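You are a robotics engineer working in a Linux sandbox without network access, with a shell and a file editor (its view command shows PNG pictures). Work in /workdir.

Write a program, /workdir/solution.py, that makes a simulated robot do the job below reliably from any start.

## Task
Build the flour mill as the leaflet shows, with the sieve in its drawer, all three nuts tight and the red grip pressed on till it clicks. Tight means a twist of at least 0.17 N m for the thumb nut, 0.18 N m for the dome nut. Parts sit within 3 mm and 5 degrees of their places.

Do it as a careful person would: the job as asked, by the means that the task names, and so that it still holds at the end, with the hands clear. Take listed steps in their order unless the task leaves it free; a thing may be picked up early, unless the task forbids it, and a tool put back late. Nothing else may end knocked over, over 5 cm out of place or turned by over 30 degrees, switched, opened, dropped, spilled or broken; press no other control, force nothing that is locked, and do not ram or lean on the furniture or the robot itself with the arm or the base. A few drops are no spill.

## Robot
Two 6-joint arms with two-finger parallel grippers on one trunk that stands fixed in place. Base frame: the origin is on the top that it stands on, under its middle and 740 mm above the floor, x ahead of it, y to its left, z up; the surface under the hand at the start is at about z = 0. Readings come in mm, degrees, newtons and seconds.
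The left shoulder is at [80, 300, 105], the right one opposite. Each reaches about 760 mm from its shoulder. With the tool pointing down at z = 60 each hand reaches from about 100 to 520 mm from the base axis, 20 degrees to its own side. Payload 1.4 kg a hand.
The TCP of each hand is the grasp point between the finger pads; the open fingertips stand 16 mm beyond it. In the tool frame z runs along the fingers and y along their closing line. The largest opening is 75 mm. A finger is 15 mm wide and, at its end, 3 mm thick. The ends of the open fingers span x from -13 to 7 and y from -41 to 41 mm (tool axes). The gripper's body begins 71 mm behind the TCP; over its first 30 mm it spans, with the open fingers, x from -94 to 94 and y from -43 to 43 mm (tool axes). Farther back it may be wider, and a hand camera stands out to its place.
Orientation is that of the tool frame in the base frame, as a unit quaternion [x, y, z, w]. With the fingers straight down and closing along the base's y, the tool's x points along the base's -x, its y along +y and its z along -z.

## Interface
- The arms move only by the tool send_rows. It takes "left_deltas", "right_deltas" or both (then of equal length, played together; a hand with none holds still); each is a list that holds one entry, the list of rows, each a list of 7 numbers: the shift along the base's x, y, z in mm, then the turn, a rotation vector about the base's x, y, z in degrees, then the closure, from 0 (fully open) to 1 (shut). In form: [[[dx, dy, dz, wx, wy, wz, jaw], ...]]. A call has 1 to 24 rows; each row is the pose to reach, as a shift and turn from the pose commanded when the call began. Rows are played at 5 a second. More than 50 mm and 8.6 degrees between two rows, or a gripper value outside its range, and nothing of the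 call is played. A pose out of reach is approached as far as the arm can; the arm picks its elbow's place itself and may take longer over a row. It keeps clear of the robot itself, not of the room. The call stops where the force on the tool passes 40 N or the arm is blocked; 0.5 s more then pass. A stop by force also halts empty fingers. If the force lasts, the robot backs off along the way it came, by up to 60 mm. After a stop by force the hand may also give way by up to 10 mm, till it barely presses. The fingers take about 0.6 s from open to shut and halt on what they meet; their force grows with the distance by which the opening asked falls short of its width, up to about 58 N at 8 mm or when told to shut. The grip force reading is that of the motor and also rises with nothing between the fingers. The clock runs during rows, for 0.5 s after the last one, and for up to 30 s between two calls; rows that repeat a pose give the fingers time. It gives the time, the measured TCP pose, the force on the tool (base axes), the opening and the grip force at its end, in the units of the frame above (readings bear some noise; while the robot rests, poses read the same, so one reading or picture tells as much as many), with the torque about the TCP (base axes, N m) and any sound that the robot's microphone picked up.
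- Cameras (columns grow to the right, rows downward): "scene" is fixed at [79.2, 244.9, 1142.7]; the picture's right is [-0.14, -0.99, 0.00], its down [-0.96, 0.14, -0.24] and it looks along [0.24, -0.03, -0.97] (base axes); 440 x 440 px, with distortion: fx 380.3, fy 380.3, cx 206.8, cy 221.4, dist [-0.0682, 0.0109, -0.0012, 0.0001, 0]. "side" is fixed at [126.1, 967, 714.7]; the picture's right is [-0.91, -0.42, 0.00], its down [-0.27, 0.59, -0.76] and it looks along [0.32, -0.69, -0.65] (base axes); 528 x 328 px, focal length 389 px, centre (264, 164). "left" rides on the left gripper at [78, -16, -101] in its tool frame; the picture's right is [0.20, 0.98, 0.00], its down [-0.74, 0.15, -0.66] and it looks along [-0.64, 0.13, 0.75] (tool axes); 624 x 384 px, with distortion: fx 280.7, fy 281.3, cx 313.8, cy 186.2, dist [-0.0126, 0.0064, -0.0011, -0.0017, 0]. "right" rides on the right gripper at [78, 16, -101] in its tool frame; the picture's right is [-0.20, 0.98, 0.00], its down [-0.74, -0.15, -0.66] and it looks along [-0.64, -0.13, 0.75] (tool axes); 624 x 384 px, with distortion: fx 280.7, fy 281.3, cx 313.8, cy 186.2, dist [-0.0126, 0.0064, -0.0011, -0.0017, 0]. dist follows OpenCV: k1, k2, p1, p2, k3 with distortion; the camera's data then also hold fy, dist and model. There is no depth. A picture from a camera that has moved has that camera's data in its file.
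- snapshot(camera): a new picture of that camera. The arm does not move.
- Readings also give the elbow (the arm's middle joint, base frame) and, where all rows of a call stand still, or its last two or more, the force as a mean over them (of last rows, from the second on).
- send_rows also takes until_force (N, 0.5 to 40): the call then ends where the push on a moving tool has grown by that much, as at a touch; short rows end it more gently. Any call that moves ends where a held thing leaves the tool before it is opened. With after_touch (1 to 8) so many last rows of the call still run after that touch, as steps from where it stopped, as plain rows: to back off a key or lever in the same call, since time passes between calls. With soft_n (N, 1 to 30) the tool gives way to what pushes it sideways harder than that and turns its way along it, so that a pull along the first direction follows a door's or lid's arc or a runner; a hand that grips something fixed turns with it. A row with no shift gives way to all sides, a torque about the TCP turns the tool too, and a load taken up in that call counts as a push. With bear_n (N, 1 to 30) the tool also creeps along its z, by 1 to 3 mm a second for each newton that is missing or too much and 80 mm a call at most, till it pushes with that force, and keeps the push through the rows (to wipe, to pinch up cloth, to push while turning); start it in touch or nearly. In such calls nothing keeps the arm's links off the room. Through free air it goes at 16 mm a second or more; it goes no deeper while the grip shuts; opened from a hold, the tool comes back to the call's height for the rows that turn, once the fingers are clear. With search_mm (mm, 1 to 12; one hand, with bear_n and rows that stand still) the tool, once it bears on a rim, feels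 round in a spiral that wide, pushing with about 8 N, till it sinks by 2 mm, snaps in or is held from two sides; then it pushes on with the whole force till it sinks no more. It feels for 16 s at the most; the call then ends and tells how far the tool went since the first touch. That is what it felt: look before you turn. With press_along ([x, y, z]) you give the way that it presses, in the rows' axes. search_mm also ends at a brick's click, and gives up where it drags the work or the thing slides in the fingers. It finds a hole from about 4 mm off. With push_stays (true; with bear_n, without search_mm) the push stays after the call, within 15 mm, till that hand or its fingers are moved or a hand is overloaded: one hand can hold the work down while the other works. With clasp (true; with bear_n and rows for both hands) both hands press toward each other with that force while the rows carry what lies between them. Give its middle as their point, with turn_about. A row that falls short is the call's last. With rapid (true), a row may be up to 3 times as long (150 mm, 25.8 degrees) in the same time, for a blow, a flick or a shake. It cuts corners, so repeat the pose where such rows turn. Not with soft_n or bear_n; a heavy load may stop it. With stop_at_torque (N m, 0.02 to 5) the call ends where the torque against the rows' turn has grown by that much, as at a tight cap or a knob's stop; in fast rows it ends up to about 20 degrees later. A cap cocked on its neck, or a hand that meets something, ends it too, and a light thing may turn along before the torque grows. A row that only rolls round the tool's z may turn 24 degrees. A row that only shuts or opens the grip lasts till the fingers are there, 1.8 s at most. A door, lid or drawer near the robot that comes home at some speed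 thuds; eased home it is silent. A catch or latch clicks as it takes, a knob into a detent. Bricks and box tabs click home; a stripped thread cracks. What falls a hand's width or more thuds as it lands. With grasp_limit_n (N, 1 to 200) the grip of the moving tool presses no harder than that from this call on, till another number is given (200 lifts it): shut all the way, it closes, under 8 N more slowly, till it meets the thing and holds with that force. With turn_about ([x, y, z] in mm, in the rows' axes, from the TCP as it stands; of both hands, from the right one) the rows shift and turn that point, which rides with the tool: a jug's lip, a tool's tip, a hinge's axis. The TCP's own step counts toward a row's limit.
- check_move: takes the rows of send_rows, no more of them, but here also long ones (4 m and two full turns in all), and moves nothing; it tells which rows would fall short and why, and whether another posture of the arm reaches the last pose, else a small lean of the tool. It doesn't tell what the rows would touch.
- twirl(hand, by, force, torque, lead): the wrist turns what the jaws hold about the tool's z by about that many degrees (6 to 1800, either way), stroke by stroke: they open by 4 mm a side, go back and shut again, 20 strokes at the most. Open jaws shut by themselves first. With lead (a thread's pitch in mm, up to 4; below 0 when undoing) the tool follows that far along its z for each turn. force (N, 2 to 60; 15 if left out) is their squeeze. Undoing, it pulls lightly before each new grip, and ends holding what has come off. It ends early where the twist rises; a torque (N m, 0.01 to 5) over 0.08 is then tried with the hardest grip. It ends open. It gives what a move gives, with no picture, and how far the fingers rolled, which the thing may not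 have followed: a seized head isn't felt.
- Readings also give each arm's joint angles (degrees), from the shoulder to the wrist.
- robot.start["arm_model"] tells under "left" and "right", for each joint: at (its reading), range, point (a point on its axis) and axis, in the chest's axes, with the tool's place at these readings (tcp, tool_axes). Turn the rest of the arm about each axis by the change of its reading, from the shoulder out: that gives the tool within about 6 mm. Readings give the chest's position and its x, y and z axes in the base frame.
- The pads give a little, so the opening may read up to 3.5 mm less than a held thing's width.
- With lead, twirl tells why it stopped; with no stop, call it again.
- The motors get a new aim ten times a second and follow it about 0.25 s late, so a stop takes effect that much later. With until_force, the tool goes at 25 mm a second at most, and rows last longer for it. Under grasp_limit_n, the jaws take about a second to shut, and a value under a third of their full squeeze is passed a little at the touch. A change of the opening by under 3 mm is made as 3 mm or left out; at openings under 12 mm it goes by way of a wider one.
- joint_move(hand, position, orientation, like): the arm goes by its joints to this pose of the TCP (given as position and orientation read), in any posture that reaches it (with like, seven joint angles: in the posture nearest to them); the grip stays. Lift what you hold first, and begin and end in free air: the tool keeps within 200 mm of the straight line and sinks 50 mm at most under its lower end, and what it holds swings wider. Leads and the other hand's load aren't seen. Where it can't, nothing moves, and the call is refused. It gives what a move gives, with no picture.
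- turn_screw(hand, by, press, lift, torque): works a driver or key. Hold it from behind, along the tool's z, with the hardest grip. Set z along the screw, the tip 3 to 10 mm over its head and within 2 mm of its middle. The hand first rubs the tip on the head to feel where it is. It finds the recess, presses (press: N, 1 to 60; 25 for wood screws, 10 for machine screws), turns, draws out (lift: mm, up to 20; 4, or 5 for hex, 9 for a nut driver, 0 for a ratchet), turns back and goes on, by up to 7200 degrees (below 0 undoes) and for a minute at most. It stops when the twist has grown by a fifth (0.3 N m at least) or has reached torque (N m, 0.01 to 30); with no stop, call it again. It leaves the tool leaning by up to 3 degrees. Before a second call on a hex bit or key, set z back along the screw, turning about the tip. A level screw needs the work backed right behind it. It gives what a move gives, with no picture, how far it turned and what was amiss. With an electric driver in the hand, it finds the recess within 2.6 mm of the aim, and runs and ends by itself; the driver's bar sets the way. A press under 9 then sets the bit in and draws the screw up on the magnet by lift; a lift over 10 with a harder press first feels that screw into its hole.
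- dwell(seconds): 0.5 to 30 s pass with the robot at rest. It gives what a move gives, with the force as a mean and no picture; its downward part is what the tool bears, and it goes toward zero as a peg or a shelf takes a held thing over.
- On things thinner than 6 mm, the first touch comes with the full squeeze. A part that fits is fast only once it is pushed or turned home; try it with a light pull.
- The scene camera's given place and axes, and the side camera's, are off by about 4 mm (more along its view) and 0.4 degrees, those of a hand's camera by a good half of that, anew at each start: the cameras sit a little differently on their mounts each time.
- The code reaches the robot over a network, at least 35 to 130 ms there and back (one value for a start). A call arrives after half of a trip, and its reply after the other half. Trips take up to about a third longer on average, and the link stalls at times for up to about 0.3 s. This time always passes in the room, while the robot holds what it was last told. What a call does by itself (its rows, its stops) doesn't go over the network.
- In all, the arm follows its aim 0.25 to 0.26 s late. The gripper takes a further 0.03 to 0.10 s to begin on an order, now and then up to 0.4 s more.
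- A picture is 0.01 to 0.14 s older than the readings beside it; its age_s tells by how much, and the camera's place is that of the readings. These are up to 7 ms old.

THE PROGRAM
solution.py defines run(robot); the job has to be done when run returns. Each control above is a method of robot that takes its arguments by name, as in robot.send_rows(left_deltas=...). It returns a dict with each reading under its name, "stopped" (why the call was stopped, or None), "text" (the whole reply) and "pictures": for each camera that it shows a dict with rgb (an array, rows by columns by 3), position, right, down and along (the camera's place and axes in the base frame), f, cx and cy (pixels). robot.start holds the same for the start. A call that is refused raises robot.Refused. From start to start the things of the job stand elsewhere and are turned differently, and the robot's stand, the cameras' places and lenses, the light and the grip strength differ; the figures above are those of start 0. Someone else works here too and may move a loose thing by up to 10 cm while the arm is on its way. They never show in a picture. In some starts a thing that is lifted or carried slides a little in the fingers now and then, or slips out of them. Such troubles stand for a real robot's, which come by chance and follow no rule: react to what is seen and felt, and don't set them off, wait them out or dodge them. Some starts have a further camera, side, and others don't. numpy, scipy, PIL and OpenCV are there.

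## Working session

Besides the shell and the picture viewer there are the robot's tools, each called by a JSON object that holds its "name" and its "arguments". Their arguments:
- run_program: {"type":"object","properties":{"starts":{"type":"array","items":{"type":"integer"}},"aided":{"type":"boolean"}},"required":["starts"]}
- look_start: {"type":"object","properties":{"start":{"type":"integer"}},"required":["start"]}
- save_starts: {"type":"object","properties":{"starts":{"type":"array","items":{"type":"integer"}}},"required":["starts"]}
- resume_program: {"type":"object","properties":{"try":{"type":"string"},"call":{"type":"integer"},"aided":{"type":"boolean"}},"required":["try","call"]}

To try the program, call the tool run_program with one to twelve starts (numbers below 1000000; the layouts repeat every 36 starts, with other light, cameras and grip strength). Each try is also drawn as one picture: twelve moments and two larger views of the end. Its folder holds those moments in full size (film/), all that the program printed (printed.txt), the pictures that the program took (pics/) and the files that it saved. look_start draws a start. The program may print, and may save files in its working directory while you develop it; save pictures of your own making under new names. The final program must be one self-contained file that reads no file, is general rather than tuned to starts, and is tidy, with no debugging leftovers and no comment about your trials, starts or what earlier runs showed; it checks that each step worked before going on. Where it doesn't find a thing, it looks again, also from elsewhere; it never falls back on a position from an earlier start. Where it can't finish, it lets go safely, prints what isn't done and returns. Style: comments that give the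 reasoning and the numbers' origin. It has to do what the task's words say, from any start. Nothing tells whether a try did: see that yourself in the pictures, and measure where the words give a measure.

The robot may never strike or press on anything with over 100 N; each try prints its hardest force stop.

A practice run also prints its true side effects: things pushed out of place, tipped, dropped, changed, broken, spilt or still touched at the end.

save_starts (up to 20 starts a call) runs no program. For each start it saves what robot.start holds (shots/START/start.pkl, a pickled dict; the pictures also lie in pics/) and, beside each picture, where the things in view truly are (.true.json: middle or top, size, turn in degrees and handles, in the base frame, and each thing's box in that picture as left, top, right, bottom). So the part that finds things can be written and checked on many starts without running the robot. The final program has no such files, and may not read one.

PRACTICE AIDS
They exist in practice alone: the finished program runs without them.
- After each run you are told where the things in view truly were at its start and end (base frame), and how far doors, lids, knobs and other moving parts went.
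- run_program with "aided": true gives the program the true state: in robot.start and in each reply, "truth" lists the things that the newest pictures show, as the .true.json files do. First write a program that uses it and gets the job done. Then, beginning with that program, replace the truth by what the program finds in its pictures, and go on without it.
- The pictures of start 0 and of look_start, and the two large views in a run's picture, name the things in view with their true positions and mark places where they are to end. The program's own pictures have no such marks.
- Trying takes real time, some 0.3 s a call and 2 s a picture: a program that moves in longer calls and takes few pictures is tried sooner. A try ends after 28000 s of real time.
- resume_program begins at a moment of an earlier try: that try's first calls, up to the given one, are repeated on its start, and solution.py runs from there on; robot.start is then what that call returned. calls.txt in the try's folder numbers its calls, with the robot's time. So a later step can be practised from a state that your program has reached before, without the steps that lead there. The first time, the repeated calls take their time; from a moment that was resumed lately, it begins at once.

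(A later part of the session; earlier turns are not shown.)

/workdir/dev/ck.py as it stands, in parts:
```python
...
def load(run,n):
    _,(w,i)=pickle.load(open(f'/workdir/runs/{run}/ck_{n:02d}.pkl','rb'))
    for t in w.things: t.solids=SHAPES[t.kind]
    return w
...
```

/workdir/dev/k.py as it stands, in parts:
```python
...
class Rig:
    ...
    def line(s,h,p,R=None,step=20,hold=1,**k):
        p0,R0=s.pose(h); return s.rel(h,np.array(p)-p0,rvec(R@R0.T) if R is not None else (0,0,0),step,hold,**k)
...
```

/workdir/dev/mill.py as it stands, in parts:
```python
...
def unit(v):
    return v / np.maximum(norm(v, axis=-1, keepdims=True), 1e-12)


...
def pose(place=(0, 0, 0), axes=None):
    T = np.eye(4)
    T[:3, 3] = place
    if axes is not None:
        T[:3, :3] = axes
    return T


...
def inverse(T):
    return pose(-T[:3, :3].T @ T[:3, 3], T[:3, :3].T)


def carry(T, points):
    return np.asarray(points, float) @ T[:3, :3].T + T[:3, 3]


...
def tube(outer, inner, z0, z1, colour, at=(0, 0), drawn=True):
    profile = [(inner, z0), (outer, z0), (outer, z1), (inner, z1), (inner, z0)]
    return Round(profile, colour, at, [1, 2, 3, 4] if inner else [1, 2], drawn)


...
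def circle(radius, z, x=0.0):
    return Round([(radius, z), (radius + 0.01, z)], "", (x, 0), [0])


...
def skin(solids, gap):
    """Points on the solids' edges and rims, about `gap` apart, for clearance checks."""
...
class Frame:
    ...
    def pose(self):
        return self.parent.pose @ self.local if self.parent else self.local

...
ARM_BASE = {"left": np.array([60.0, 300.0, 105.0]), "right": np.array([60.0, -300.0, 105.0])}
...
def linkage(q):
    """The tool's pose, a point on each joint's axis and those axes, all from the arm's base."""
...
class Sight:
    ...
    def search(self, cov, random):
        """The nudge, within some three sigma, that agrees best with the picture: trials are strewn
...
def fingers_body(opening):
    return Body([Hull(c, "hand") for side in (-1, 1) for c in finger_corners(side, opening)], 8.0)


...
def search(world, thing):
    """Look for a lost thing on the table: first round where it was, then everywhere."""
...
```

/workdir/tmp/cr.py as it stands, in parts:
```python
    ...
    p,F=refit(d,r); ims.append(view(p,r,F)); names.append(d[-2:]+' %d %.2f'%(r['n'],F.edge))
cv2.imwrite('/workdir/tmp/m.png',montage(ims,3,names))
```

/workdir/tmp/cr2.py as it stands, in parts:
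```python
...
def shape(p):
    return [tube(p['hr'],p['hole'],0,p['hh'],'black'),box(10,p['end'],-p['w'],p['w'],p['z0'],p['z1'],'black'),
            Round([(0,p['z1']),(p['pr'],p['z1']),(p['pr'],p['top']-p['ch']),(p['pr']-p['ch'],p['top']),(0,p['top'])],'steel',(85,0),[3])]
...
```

```bash
cd /workdir; export PYTHONPATH=$PYTHONPATH:/workdir/tmp:/workdir/dev:/workdir/src OMP_NUM_THREADS=1; cat > tmp/sc.py <<'E'
from ck import *
import re,collections
O=pickle.load(open('/workdir/runs/055_start15/self.pkl','rb'))
D=[]; C=collections.Counter()
for d in O:
    m=re.search(r'\(row (\d+): ([^;]*);',d['text']); k=int(m.group(1))-1 if m else 24; why_=m.group(2) if m else 'ok'
    C[d['side'],d['zone'],why_,'early' if k<9 else '']+=1
    if why_!='ok' and 'meet' not in why_: continue
    if k<9: continue
    D.append(dict(side=d['side'],zone=d['zone'],free=d['way'][k-1],hit=d['way'][k] if k<24 else None,oq=d['oq'],why=why_,way=d['way'],k=k))
if __name__=='__main__':
    for k,v in sorted(C.items()): print(k,v)
    import matplotlib
E
python tmp/sc.py 2>&1 | tail -40; cat > tmp/sc2.py <<'E'
from sc import *
# carve: in the tool frame, where do the foot / upper-arm axes come in free poses?
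def axispts(side,q):
    P=linkage(q)[1]+ARM_BASE[side]; return P
ims=[]
for name,sel in (('foot',lambda d,q:[np.r_[ARM_BASE[d['side']][:2],z] for z in np.arange(20,106,6)] if d['zone']==0 else []),('upper',lambda d,q:[axispts(d['side'],q)[1]+t*(axispts(d['side'],q)[2]-axispts(d['side'],q)[1]) for t in np.linspace(0,1,30)] if d['zone']==0 else []),('mast',lambda d,q:[np.r_[0,0,z] for z in np.arange(0,300,8)] if d['zone']==1 else [])):
    P=[]
    for d in D:
        for q in d['way'][max(8,d['k']-3):d['k']]:
            T=pose(ARM_BASE[d['side']])@linkage(q)[0]; p=sel(d,q)
            if len(p): P.append(carry(inverse(T),np.array(p))*(1,1 if d['side']=='left' else -1,1))
    P=np.vstack(P); row=[]
    for z0 in (-60,-90,-120,-150,-180):
        im=np.full((400,400,3),255,np.uint8); s=P[np.abs(P[:,2]-z0)<10]
        for g in range(-200,201,50): cv2.line(im,(g+200,0),(g+200,399),(200,200,200) if g else (0,0,255)); cv2.line(im,(0,g+200),(399,g+200),(200,200,200) if g else (0,0,255))
        for x,y,_ in s: cv2.circle(im,(int(x+200),int(200-y)),1,(0,0,0),-1)
        cv2.putText(im,f'{name} z={z0}',(5,15),0,.5,(255,0,0)); row.append(im)
    ims.append(np.hstack(row))
cv2.imwrite('/workdir/tmp/m.png',np.vstack(ims))
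E
python tmp/sc2.py
```

```text
('left', 0, 'joint 4 at its end (1 is at the shoulder)', 'early') 1
('left', 0, 'joint 4, 6 at its end (1 is at the shoulder)', 'early') 1
('left', 0, 'joint 6 at its end (1 is at the shoulder)', 'early') 9
('left', 0, 'ok', '') 18
('left', 0, "the arm would meet the robot's body", '') 441
('left', 0, "the arm would meet the robot's body", 'early') 70
('left', 1, 'joint 4, 6 at its end (1 is at the shoulder)', 'early') 1
('left', 1, 'joint 6 at its end (1 is at the shoulder)', 'early') 5
('left', 1, 'ok', '') 55
('left', 1, 'the arm would meet the other arm', 'early') 3
('left', 1, "the arm would meet the robot's body", '') 98
('left', 1, "the arm would meet the robot's body", 'early') 18
('left', 2, 'joint 4 at its end (1 is at the shoulder)', 'early') 1
('left', 2, 'joint 6 at its end (1 is at the shoulder)', 'early') 2
('left', 2, 'ok', '') 5
('left', 2, 'the arm would meet the other arm', '') 70
('left', 2, 'the arm would meet the other arm', 'early') 1
('left', 2, "the arm would meet the robot's body", '') 63
('left', 2, "the arm would meet the robot's body", 'early') 38
('right', 0, 'joint 6 at its end (1 is at the shoulder)', 'early') 4
('right', 0, 'ok', '') 33
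('right', 0, "the arm would meet the robot's body", '') 203
('right', 0, "the arm would meet the robot's body", 'early') 30
('right', 1, 'ok', '') 22
('right', 1, "the arm would meet the robot's body", '') 52
('right', 1, "the arm would meet the robot's body", 'early') 16
('right', 2, 'joint 4 at its end (1 is at the shoulder)', 'early') 1
('right', 2, 'ok', '') 5
('right', 2, 'the arm would meet the other arm', '') 34
('right', 2, 'the arm would meet the other arm', 'early') 2
('right', 2, "the arm would meet the robot's body", '') 26
('right', 2, "the arm would meet the robot's body", 'early') 22
Traceback (most recent call last):
  File "/workdir/tmp/sc.py", line 13, in <module>
    import matplotlib
ModuleNotFoundError: No module named 'matplotlib'
```

View /workdir/tmp/m.png

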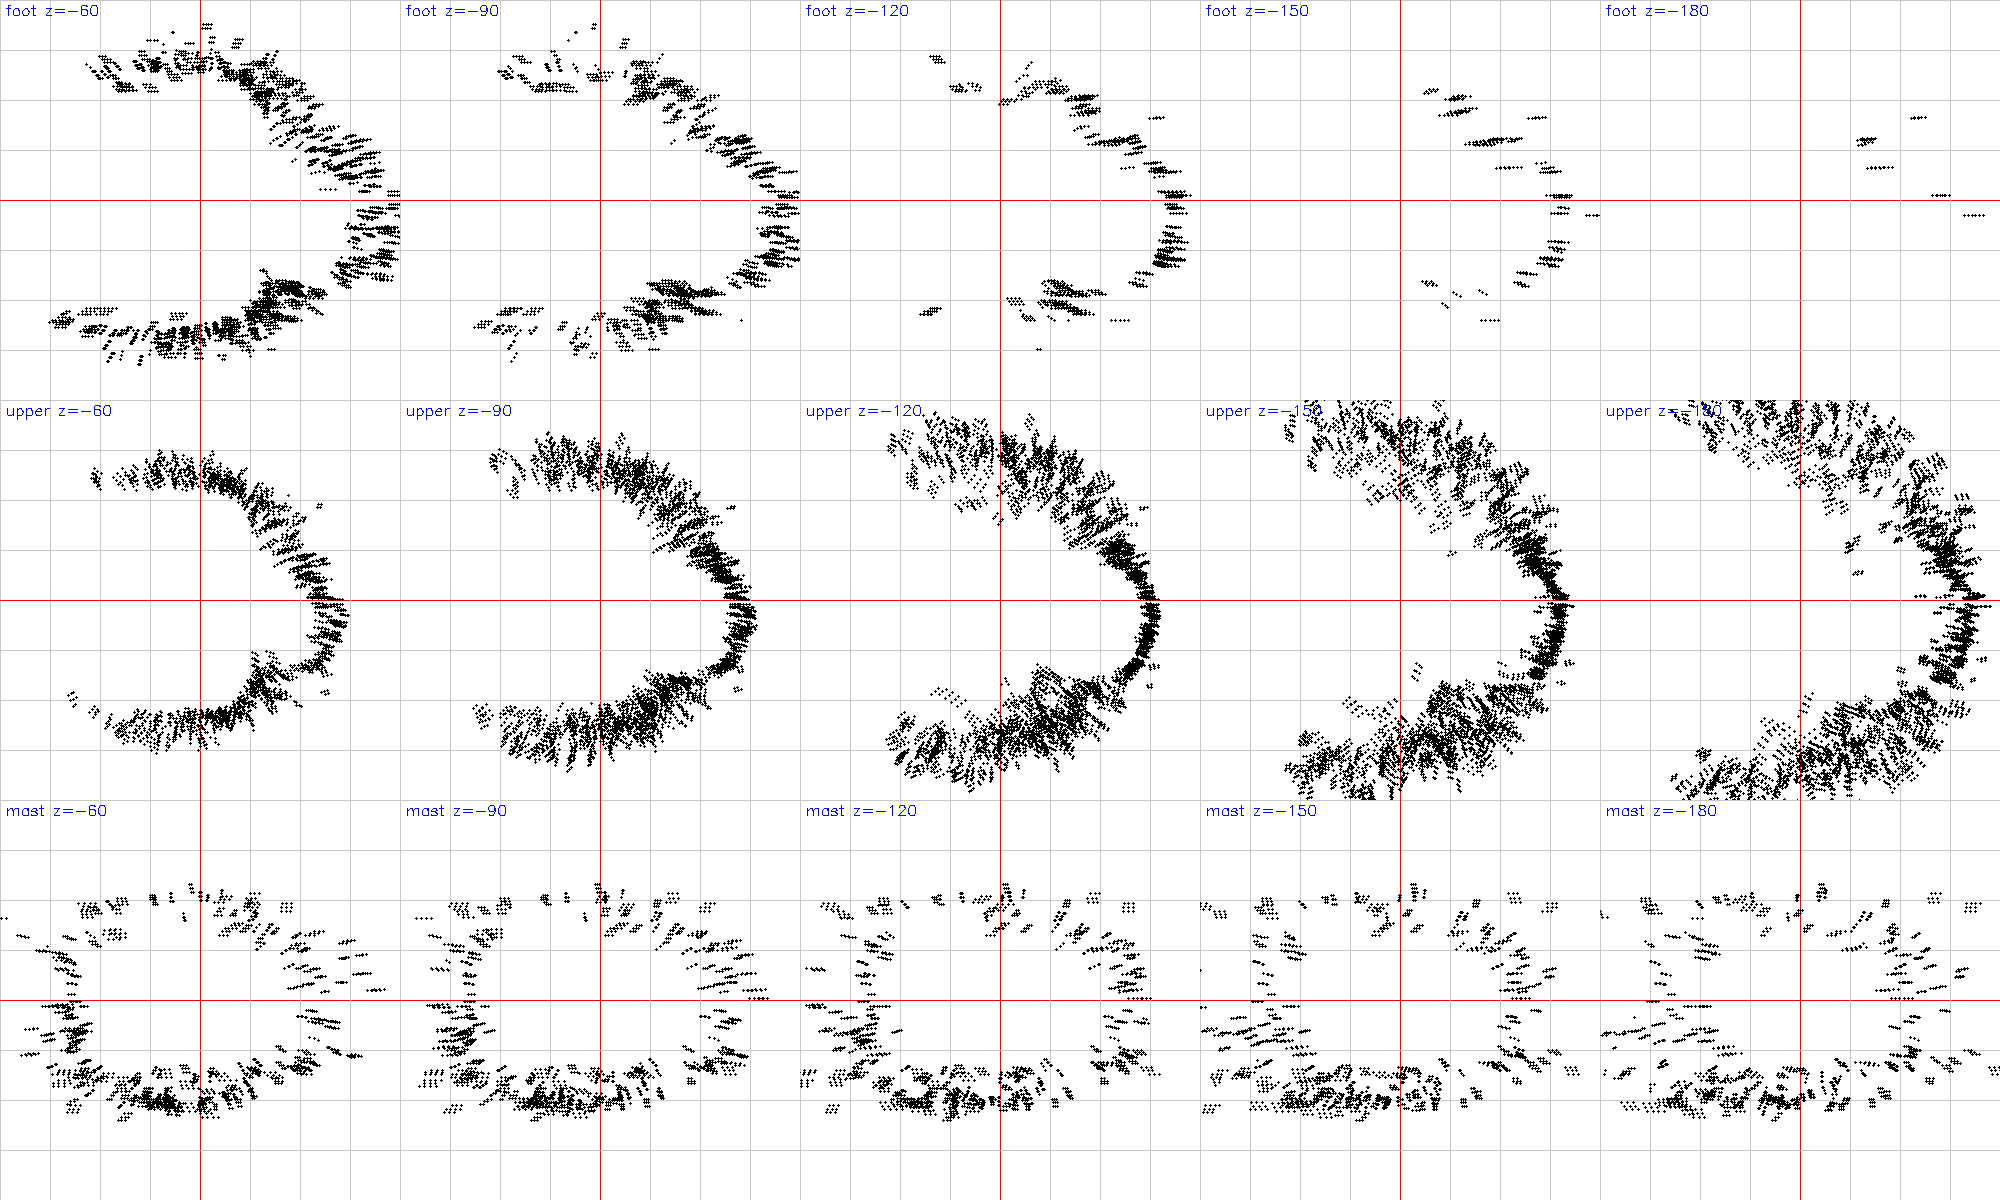

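```bash
cd /workdir; export PYTHONPATH=$PYTHONPATH:/workdir/tmp:/workdir/dev:/workdir/src OMP_NUM_THREADS=1; cat > tmp/sc3.py <<'E'
from sc import *
from scipy.optimize import least_squares
import time
def segdist(a,b,c,d):
    u=b-a; v=d-c; w=a-c
    A=(u*u).sum(-1)+1e-9;B=(u*v).sum(-1);C=(v*v).sum(-1)+1e-9;Dd=(u*w).sum(-1);E=(v*w).sum(-1)
    s=np.clip((B*E-C*Dd)/(A*C-B*B+1e-6),0,1); t=np.clip((B*s+E)/C,0,1); s=np.clip((B*t-Dd)/A,0,1)
    return norm(w+s[...,None]*u-t[...,None]*v,axis=-1)
def prep(side,q,oq):
    M=np.diag([1,1 if side=='left' else -1,1,1.]); o='right' if side=='left' else 'left'
    T=M@pose(ARM_BASE[side])@linkage(q)[0]@M
    return T,(linkage(q)[1]+ARM_BASE[side])@M[:3,:3],(linkage(oq)[1]+ARM_BASE[o])@M[:3,:3]
B=[d for d in D if d['hit'] is not None]
S=[prep(d['side'],(d['free']+d['hit'])/2,d['oq']) for d in B]+[prep(d['side'],d['free'],d['oq']) for d in D if d['hit'] is None]
T=np.array([s[0] for s in S]); P=np.array([s[1] for s in S]); OP=np.array([s[2] for s in S]); nb=len(B)
other=np.array(['other' in d['why'] for d in B]); zone=np.array([d['zone'] for d in B])
def table(x,K,T=T,P=P,OP=OP):
    H=x[:7*K].reshape(K,7); b=x[7*K:]; n=len(T)
    a0=np.einsum('nij,kj->nki',T[:,:3,:3],H[:,:3])+T[:,None,:3,3]; a1=np.einsum('nij,kj->nki',T[:,:3,:3],H[:,3:6])+T[:,None,:3,3]
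    f=lambda *p:np.broadcast_to(np.array(p,float),(n,3))
    up=lambda P,t:P[:,1]+unit(P[:,2]-P[:,1])*t
    caps=[(f(b[0],300,0),f(b[0],300,b[1]),b[2]),(f(b[0],-300,0),f(b[0],-300,b[1]),b[2]),(f(0,0,0),f(0,0,700),36),(f(0,0,0),f(0,0,b[3]),b[4]),
          (up(P,b[5]),P[:,2],b[6]),(up(OP,b[7]),OP[:,2],b[8]),(f(60,-300,b[9]),OP[:,1]+UP*b[10],b[11]),(f(b[12],-300,b[13]),f(b[12],300,b[13]),b[14]),(f(60,300,b[15]),P[:,1]+UP*b[16],b[17])]
    c0=np.stack([c[0] for c in caps],1); c1=np.stack([c[1] for c in caps],1); r=np.array([c[2] for c in caps])
    return segdist(a0[:,:,None],a1[:,:,None],c0[:,None],c1[:,None])-H[None,:,6,None]-r
def res(x,K,x0):
    g=table(x,K).min((1,2)); return np.r_[g[:nb],np.minimum(g[nb:],0),(x-x0)*0.03]
if __name__=='__main__':
    H=[[-40,-30,-85,-40,30,-85,35],[-44,0,-100,-44,0,-170,35],[0,0,-120,80,-16,-115,22],[0,-30,-10,0,30,-10,12],[80,-30,-110,80,0,-110,22],[0,-30,-60,0,30,-60,20]]
    K=len(H); x0=np.r_[np.ravel(H),60,80,50,50,56,0,35,0,40,70,0,45,0,10,10,70,0,40]; t=time.time()
    r=least_squares(res,x0,args=(K,x0),loss='soft_l1',f_scale=2,max_nfev=40); x=r.x
    G=table(x,K); g=G.min((1,2))[:nb]
    print(time.time()-t,'sd',g.std(),np.percentile(g,[1,5,25,50,75,95,99])); print(x[:7*K].reshape(K,7)); print(x[7*K:])
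    w=G.reshape(len(G),-1).argmin(1)[:nb]; print(np.bincount(w,minlength=K*9).reshape(K,9))
    for z in range(3): print(z,np.percentile(g[zone==z],[1,5,50,95,99]))
    pickle.dump(x,open('/workdir/tmp/scx.pkl','wb'))
E
python tmp/sc3.py
```

```text
31.887202978134155 sd 7.846788111189054 [-15.8  -8.9  -2.8   0.1   3.4  17.   27.5]
[[ -60.1  -38.2  -61.6  -57.5   34.9  -63.4    2.1]
 [ -44.8  -31.9  -69.1  -33.4   45.5 -195.7    3.8]
 [  -3.5   30.   -69.3   86.   -23.5 -123.1  -20.9]
 [  -3.7  -27.4   -8.3   -3.2   27.5   -9.6  -10.9]
 [ 100.8   -9.7 -129.2   51.3   15.1  -86.8  -32.9]
 [  -2.   -55.   -66.9   -3.    56.5  -67.5  -18.5]]
[ 39.3  79.2 105.4  35.2  83.5   7.1  79.   -0.   71.5  70.    0.1  45.5 -13.8 -35.7  82.3  75.   -0.1  75.4]
[[ 22 113   9  42  53  31   0   0  25]
 [  0   0   7   0  11   3   0   0   3]
 [ 30   5   0   1  94   2   0   0   7]
 [ 42   8   0  70  14   0   0  13   7]
 [ 12   0   0   1  80   1   0   0   3]
 [ 49  28   2   7 126   2   0   0  64]]
0 [-17.6  -8.4   0.   17.   28. ]
1 [-10.2  -6.2   0.1  14.   24.4]
2 [-18.  -11.    0.3  17.2  24.9]
```

```bash
cd /workdir; export PYTHONPATH=$PYTHONPATH:/workdir/tmp:/workdir/dev:/workdir/src OMP_NUM_THREADS=1; cat > tmp/sc4.py <<'E'
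from sc import *
M0=np.diag([1,-1,1,1.])
core=np.vstack([skin([box(-94,10,-43,43,-100,-71,'hand'),tube(30,0,-170,-100,'hand',(-44,0)),box(68,88,-36,4,-115,-98,'hand')],6.0),fingers_body(40).points])
def pts(d,q):
    M=np.eye(4) if d['side']=='left' else M0
    T=M@pose(ARM_BASE[d['side']])@linkage(q)[0]@M; return T,carry(T,core)
def draw(P,ax,ay,az,levels,name,half=150):
    row=[]
    for z0 in levels:
        im=np.full((300,300,3),255,np.uint8); s=P[(np.abs(P[:,az]-z0)<5)&(np.abs(P[:,ax])<149)&(np.abs(P[:,ay])<149)]
        im[(150-s[:,ay]).astype(int),(150+s[:,ax]).astype(int)]=0
        for g in range(-150,151,50): cv2.line(im,(g+150,0),(g+150,299),(0,200,0) if g else (0,0,255)); cv2.line(im,(0,g+150),(299,g+150),(0,200,0) if g else (0,0,255))
        cv2.putText(im,f'{name} {z0}',(5,15),0,.5,(255,0,0)); row.append(im)
    return np.hstack(row)
A=[];Bt=[];U=[];Ms=[];Ot=[]
for d in D:
    s=1 if d['side']=='left' else -1
    for q in d['way'][max(8,d['k']-2):d['k']]:
        T,p=pts(d,q)
        if d['zone']==0:
            A.append(p-(60,300,0)); Bt.append((p-(60,300,0))@rz(s*q[0])); U.append(((p-(60,300,105))@rz(s*q[0])-SHOULDER)@ry(q[1]))
        if d['zone']==1: Ms.append(p)
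        if d['zone']==2: Ot.append(p-(60,-300,0))
L=(10,40,70,100,130,160)
cv2.imwrite('/workdir/tmp/m.png',np.vstack([draw(np.vstack(A),0,1,2,L,'base'),draw(np.vstack(Bt),0,1,2,L,'turret'),draw(np.vstack(U),0,1,2,(-40,-10,20,50,90,130),'upper'),draw(np.vstack(Ms),0,1,2,L,'mast'),draw(np.vstack(Ot),0,1,2,L,'other')]))
E
python tmp/sc4.py
```

```text
(no output)
```

View /workdir/tmp/m.png

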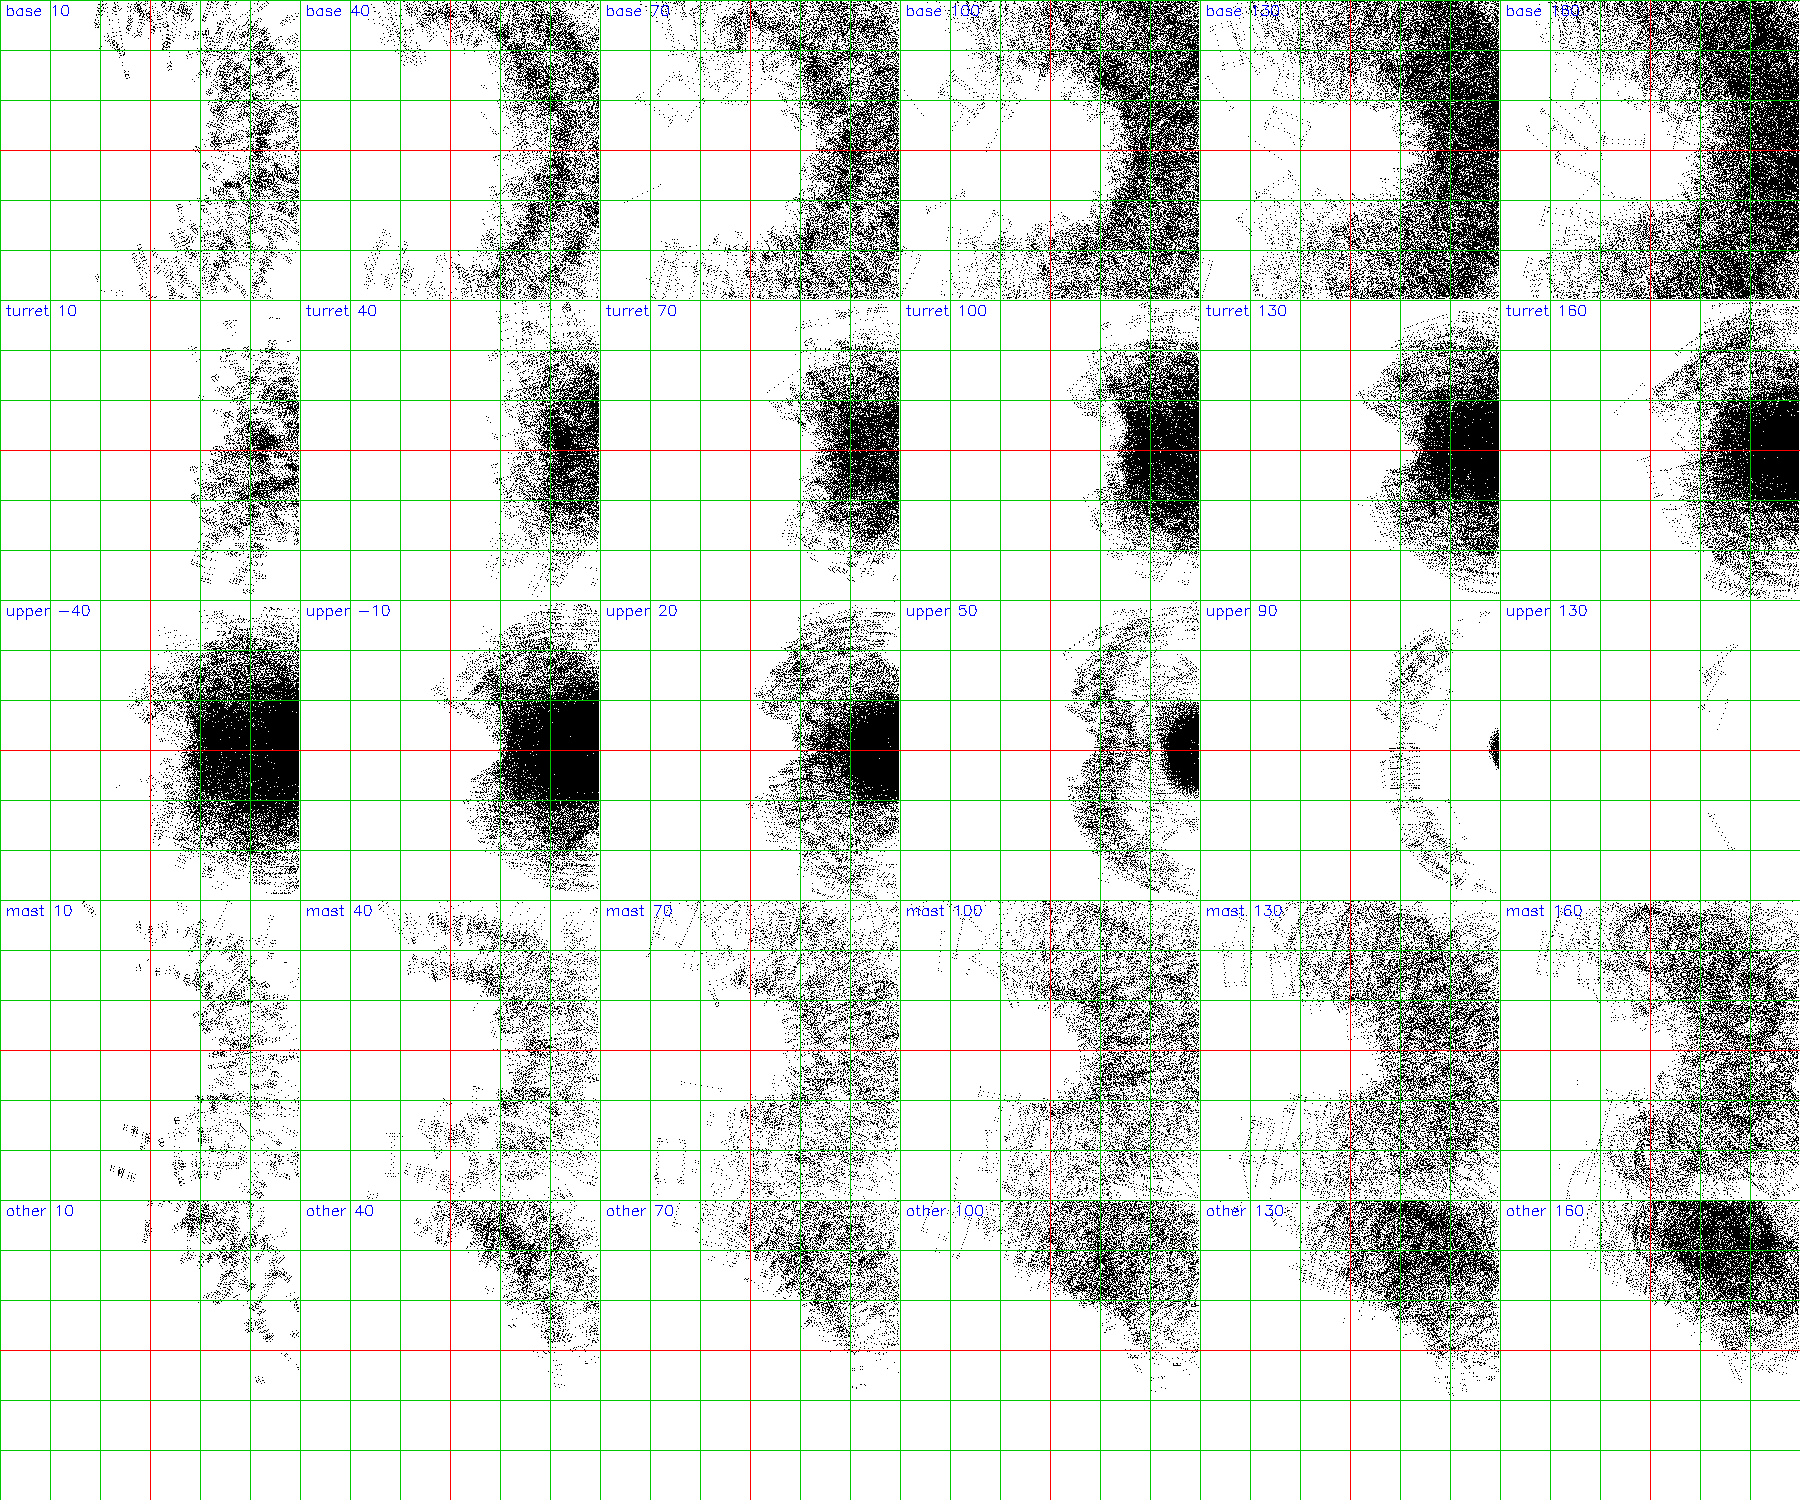

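```bash
cd /workdir; export PYTHONPATH=$PYTHONPATH:/workdir/tmp:/workdir/dev:/workdir/src OMP_NUM_THREADS=1; cat > tmp/sc5.py <<'E'
from sc import *
import time
from scipy.optimize import minimize
M0=np.diag([1,-1,1,1.])
def frames(side,q,oq):
    M=np.eye(4) if side=='left' else M0; o='right' if side=='left' else 'left'
    def F(s,q):
        T,P,A=linkage(q); b=pose(ARM_BASE[s]); t=rz(q[0])
        return [M@b@X@M for X in (T,pose(P[3],t@ry(q[1]+q[2]+q[3]-180)),pose(P[0],t),pose(P[1],t@ry(q[1])))]
    a,b=F(side,q),F(o,oq)
    return [a[0],a[1], pose((60,300,0)),pose((60,-300,0)),np.eye(4),a[2],a[3],b[2],b[3]]
B=[d for d in D if d['hit'] is not None]
S=[frames(d['side'],(d['free']+d['hit'])/2,d['oq']) for d in B]+[frames(d['side'],d['free'],d['oq']) for d in D if d['hit'] is None]
S=np.array(S); nb=len(B); zone=np.array([d['zone'] for d in B]); step=np.array([norm(linkage(d['free'])[0][:3,3]-linkage(d['hit'])[0][:3,3]) for d in B])
def build(H,Bd):
    # H: (frame, x,y,z,r); Bd: (frames tuple, x,y,z,r)
    hf=np.array([h[0] for h in H]); bi=np.array([i for i,b in enumerate(Bd) for f in b[0]]); bf=np.array([f for b in Bd for f in b[0]])
    x0=np.r_[np.ravel([h[1:] for h in H]),np.ravel([b[1:] for b in Bd])].astype(float); K=len(H)
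    RH,tH,RB,tB=S[:,hf,:3,:3],S[:,hf,:3,3],S[:,bf,:3,:3],S[:,bf,:3,3]
    def f(x,temp,out=False):
        h=x[:4*K].reshape(K,4); b=x[4*K:].reshape(-1,4)[bi]
        ph=np.einsum('nkij,kj->nki',RH,h[:,:3])+tH; pb=np.einsum('nkij,kj->nki',RB,b[:,:3])+tB
        dist=np.sqrt(np.maximum((ph**2).sum(-1)[:,:,None]+(pb**2).sum(-1)[:,None]-2*ph@pb.transpose(0,2,1),1e-6)); G=dist-h[:,3,None]-b[:,3]
        m=G.min((1,2)); W=np.exp((m[:,None,None]-G)/temp); W/=W.sum((1,2),keepdims=True); g=(W*G).sum((1,2))
        if out: return m,G
        g[nb:]=np.minimum(g[nb:],0); L=np.sqrt(g*g+4); wt=np.where(g>0,1.3,1); W=W*(wt*g/L)[:,None,None]; V=W/dist
        gh=ph*V.sum(2)[...,None]-V@pb; gb=pb*V.sum(1)[...,None]-V.transpose(0,2,1)@ph
        Gh=np.c_[np.einsum('nkij,nki->kj',RH,gh),-W.sum((0,2))]; Gb=np.zeros((len(Bd),4)); np.add.at(Gb,bi,np.c_[np.einsum('nkij,nki->kj',RB,gb),-W.sum((0,1))])
        return (wt*L).sum()+2e-4*((x-x0)**2).sum(),np.r_[Gh.ravel(),Gb.ravel()]+4e-4*(x-x0)
    return f,x0,bi
H=[(0,-60,y,-80,30) for y in(-30,30)]+[(0,-10,y,-80,30) for y in(-30,30)]+[(0,-44,0,-130,35),(0,-44,0,-170,35),(0,30,0,-115,20),(0,85,-30,-110,18),(0,85,0,-110,18),(0,0,-25,-5,12),(0,0,25,-5,12),(0,0,-35,-40,15),(0,0,35,-40,15),(1,0,0,-70,35),(1,0,0,0,35)]
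Bd=[((2,3),0,y,z,50) for y in(-45,0,45) for z in(25,65)]+[((4,),0,0,z,r) for z,r in((20,55),(60,45),(110,36),(160,36),(210,36))]+[((5,7),15,y,0,45) for y in(-15,15)]+[((6,8),0,0,z,35) for z in(40,90,140,200)]
f,x,bi=build(H,Bd); t=time.time(); rng=np.random.default_rng(0)
for temp in (6,3,1.5,0.7):
    m=[0*x,0*x]
    for it in range(350):
        L,g=f(x,temp); m[0]=.9*m[0]+.1*g; m[1]=.99*m[1]+.01*g*g; x=x-temp/5*m[0]/(np.sqrt(m[1]/(1-.99**(it+1)))+1e-3)
    g,G=f(x,temp,True); print(temp,round(time.time()-t),'sd',g[:nb].std().round(2),np.percentile(g[:nb],[1,5,25,50,75,95,99]))
K=len(H); w=G.reshape(len(G),-1).argmin(1)[:nb]; hw,bw=w//G.shape[2],bi[w%G.shape[2]]
for i,h in enumerate(H): print('H',h[0],x[4*i:4*i+4],(hw==i).sum())
for i,h in enumerate(Bd): print('B',h[0],x[4*K+4*i:4*K+4*i+4],(bw==i).sum())
for z in range(3): print(z,np.percentile(g[:nb][zone==z],[1,5,50,95,99]))
print('step',np.percentile(step,[5,50,95])); pickle.dump((x,H,Bd),open('/workdir/tmp/scx.pkl','wb'))
E
python tmp/sc5.py
```

```text
Traceback (most recent call last):
  File "/workdir/tmp/sc5.py", line 37, in <module>
    L,g=f(x,temp); m[0]=.9*m[0]+.1*g; m[1]=.99*m[1]+.01*g*g; x=x-temp/5*m[0]/(np.sqrt(m[1]/(1-.99**(it+1)))+1e-3)
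        ~^^^^^^^^
  File "/workdir/tmp/sc5.py", line 22, in f
    ph=np.einsum('nkij,kj->nki',RH,h[:,:3])+tH; pb=np.einsum('nkij,kj->nki',RB,b[:,:3])+tB
       ~~~~~~~~~~~~~~~~~~~~~~~~~~~~~~~~~~~~^~~
ValueError: operands could not be broadcast together with shapes (1125,15,3) (15,1125,3) 
```

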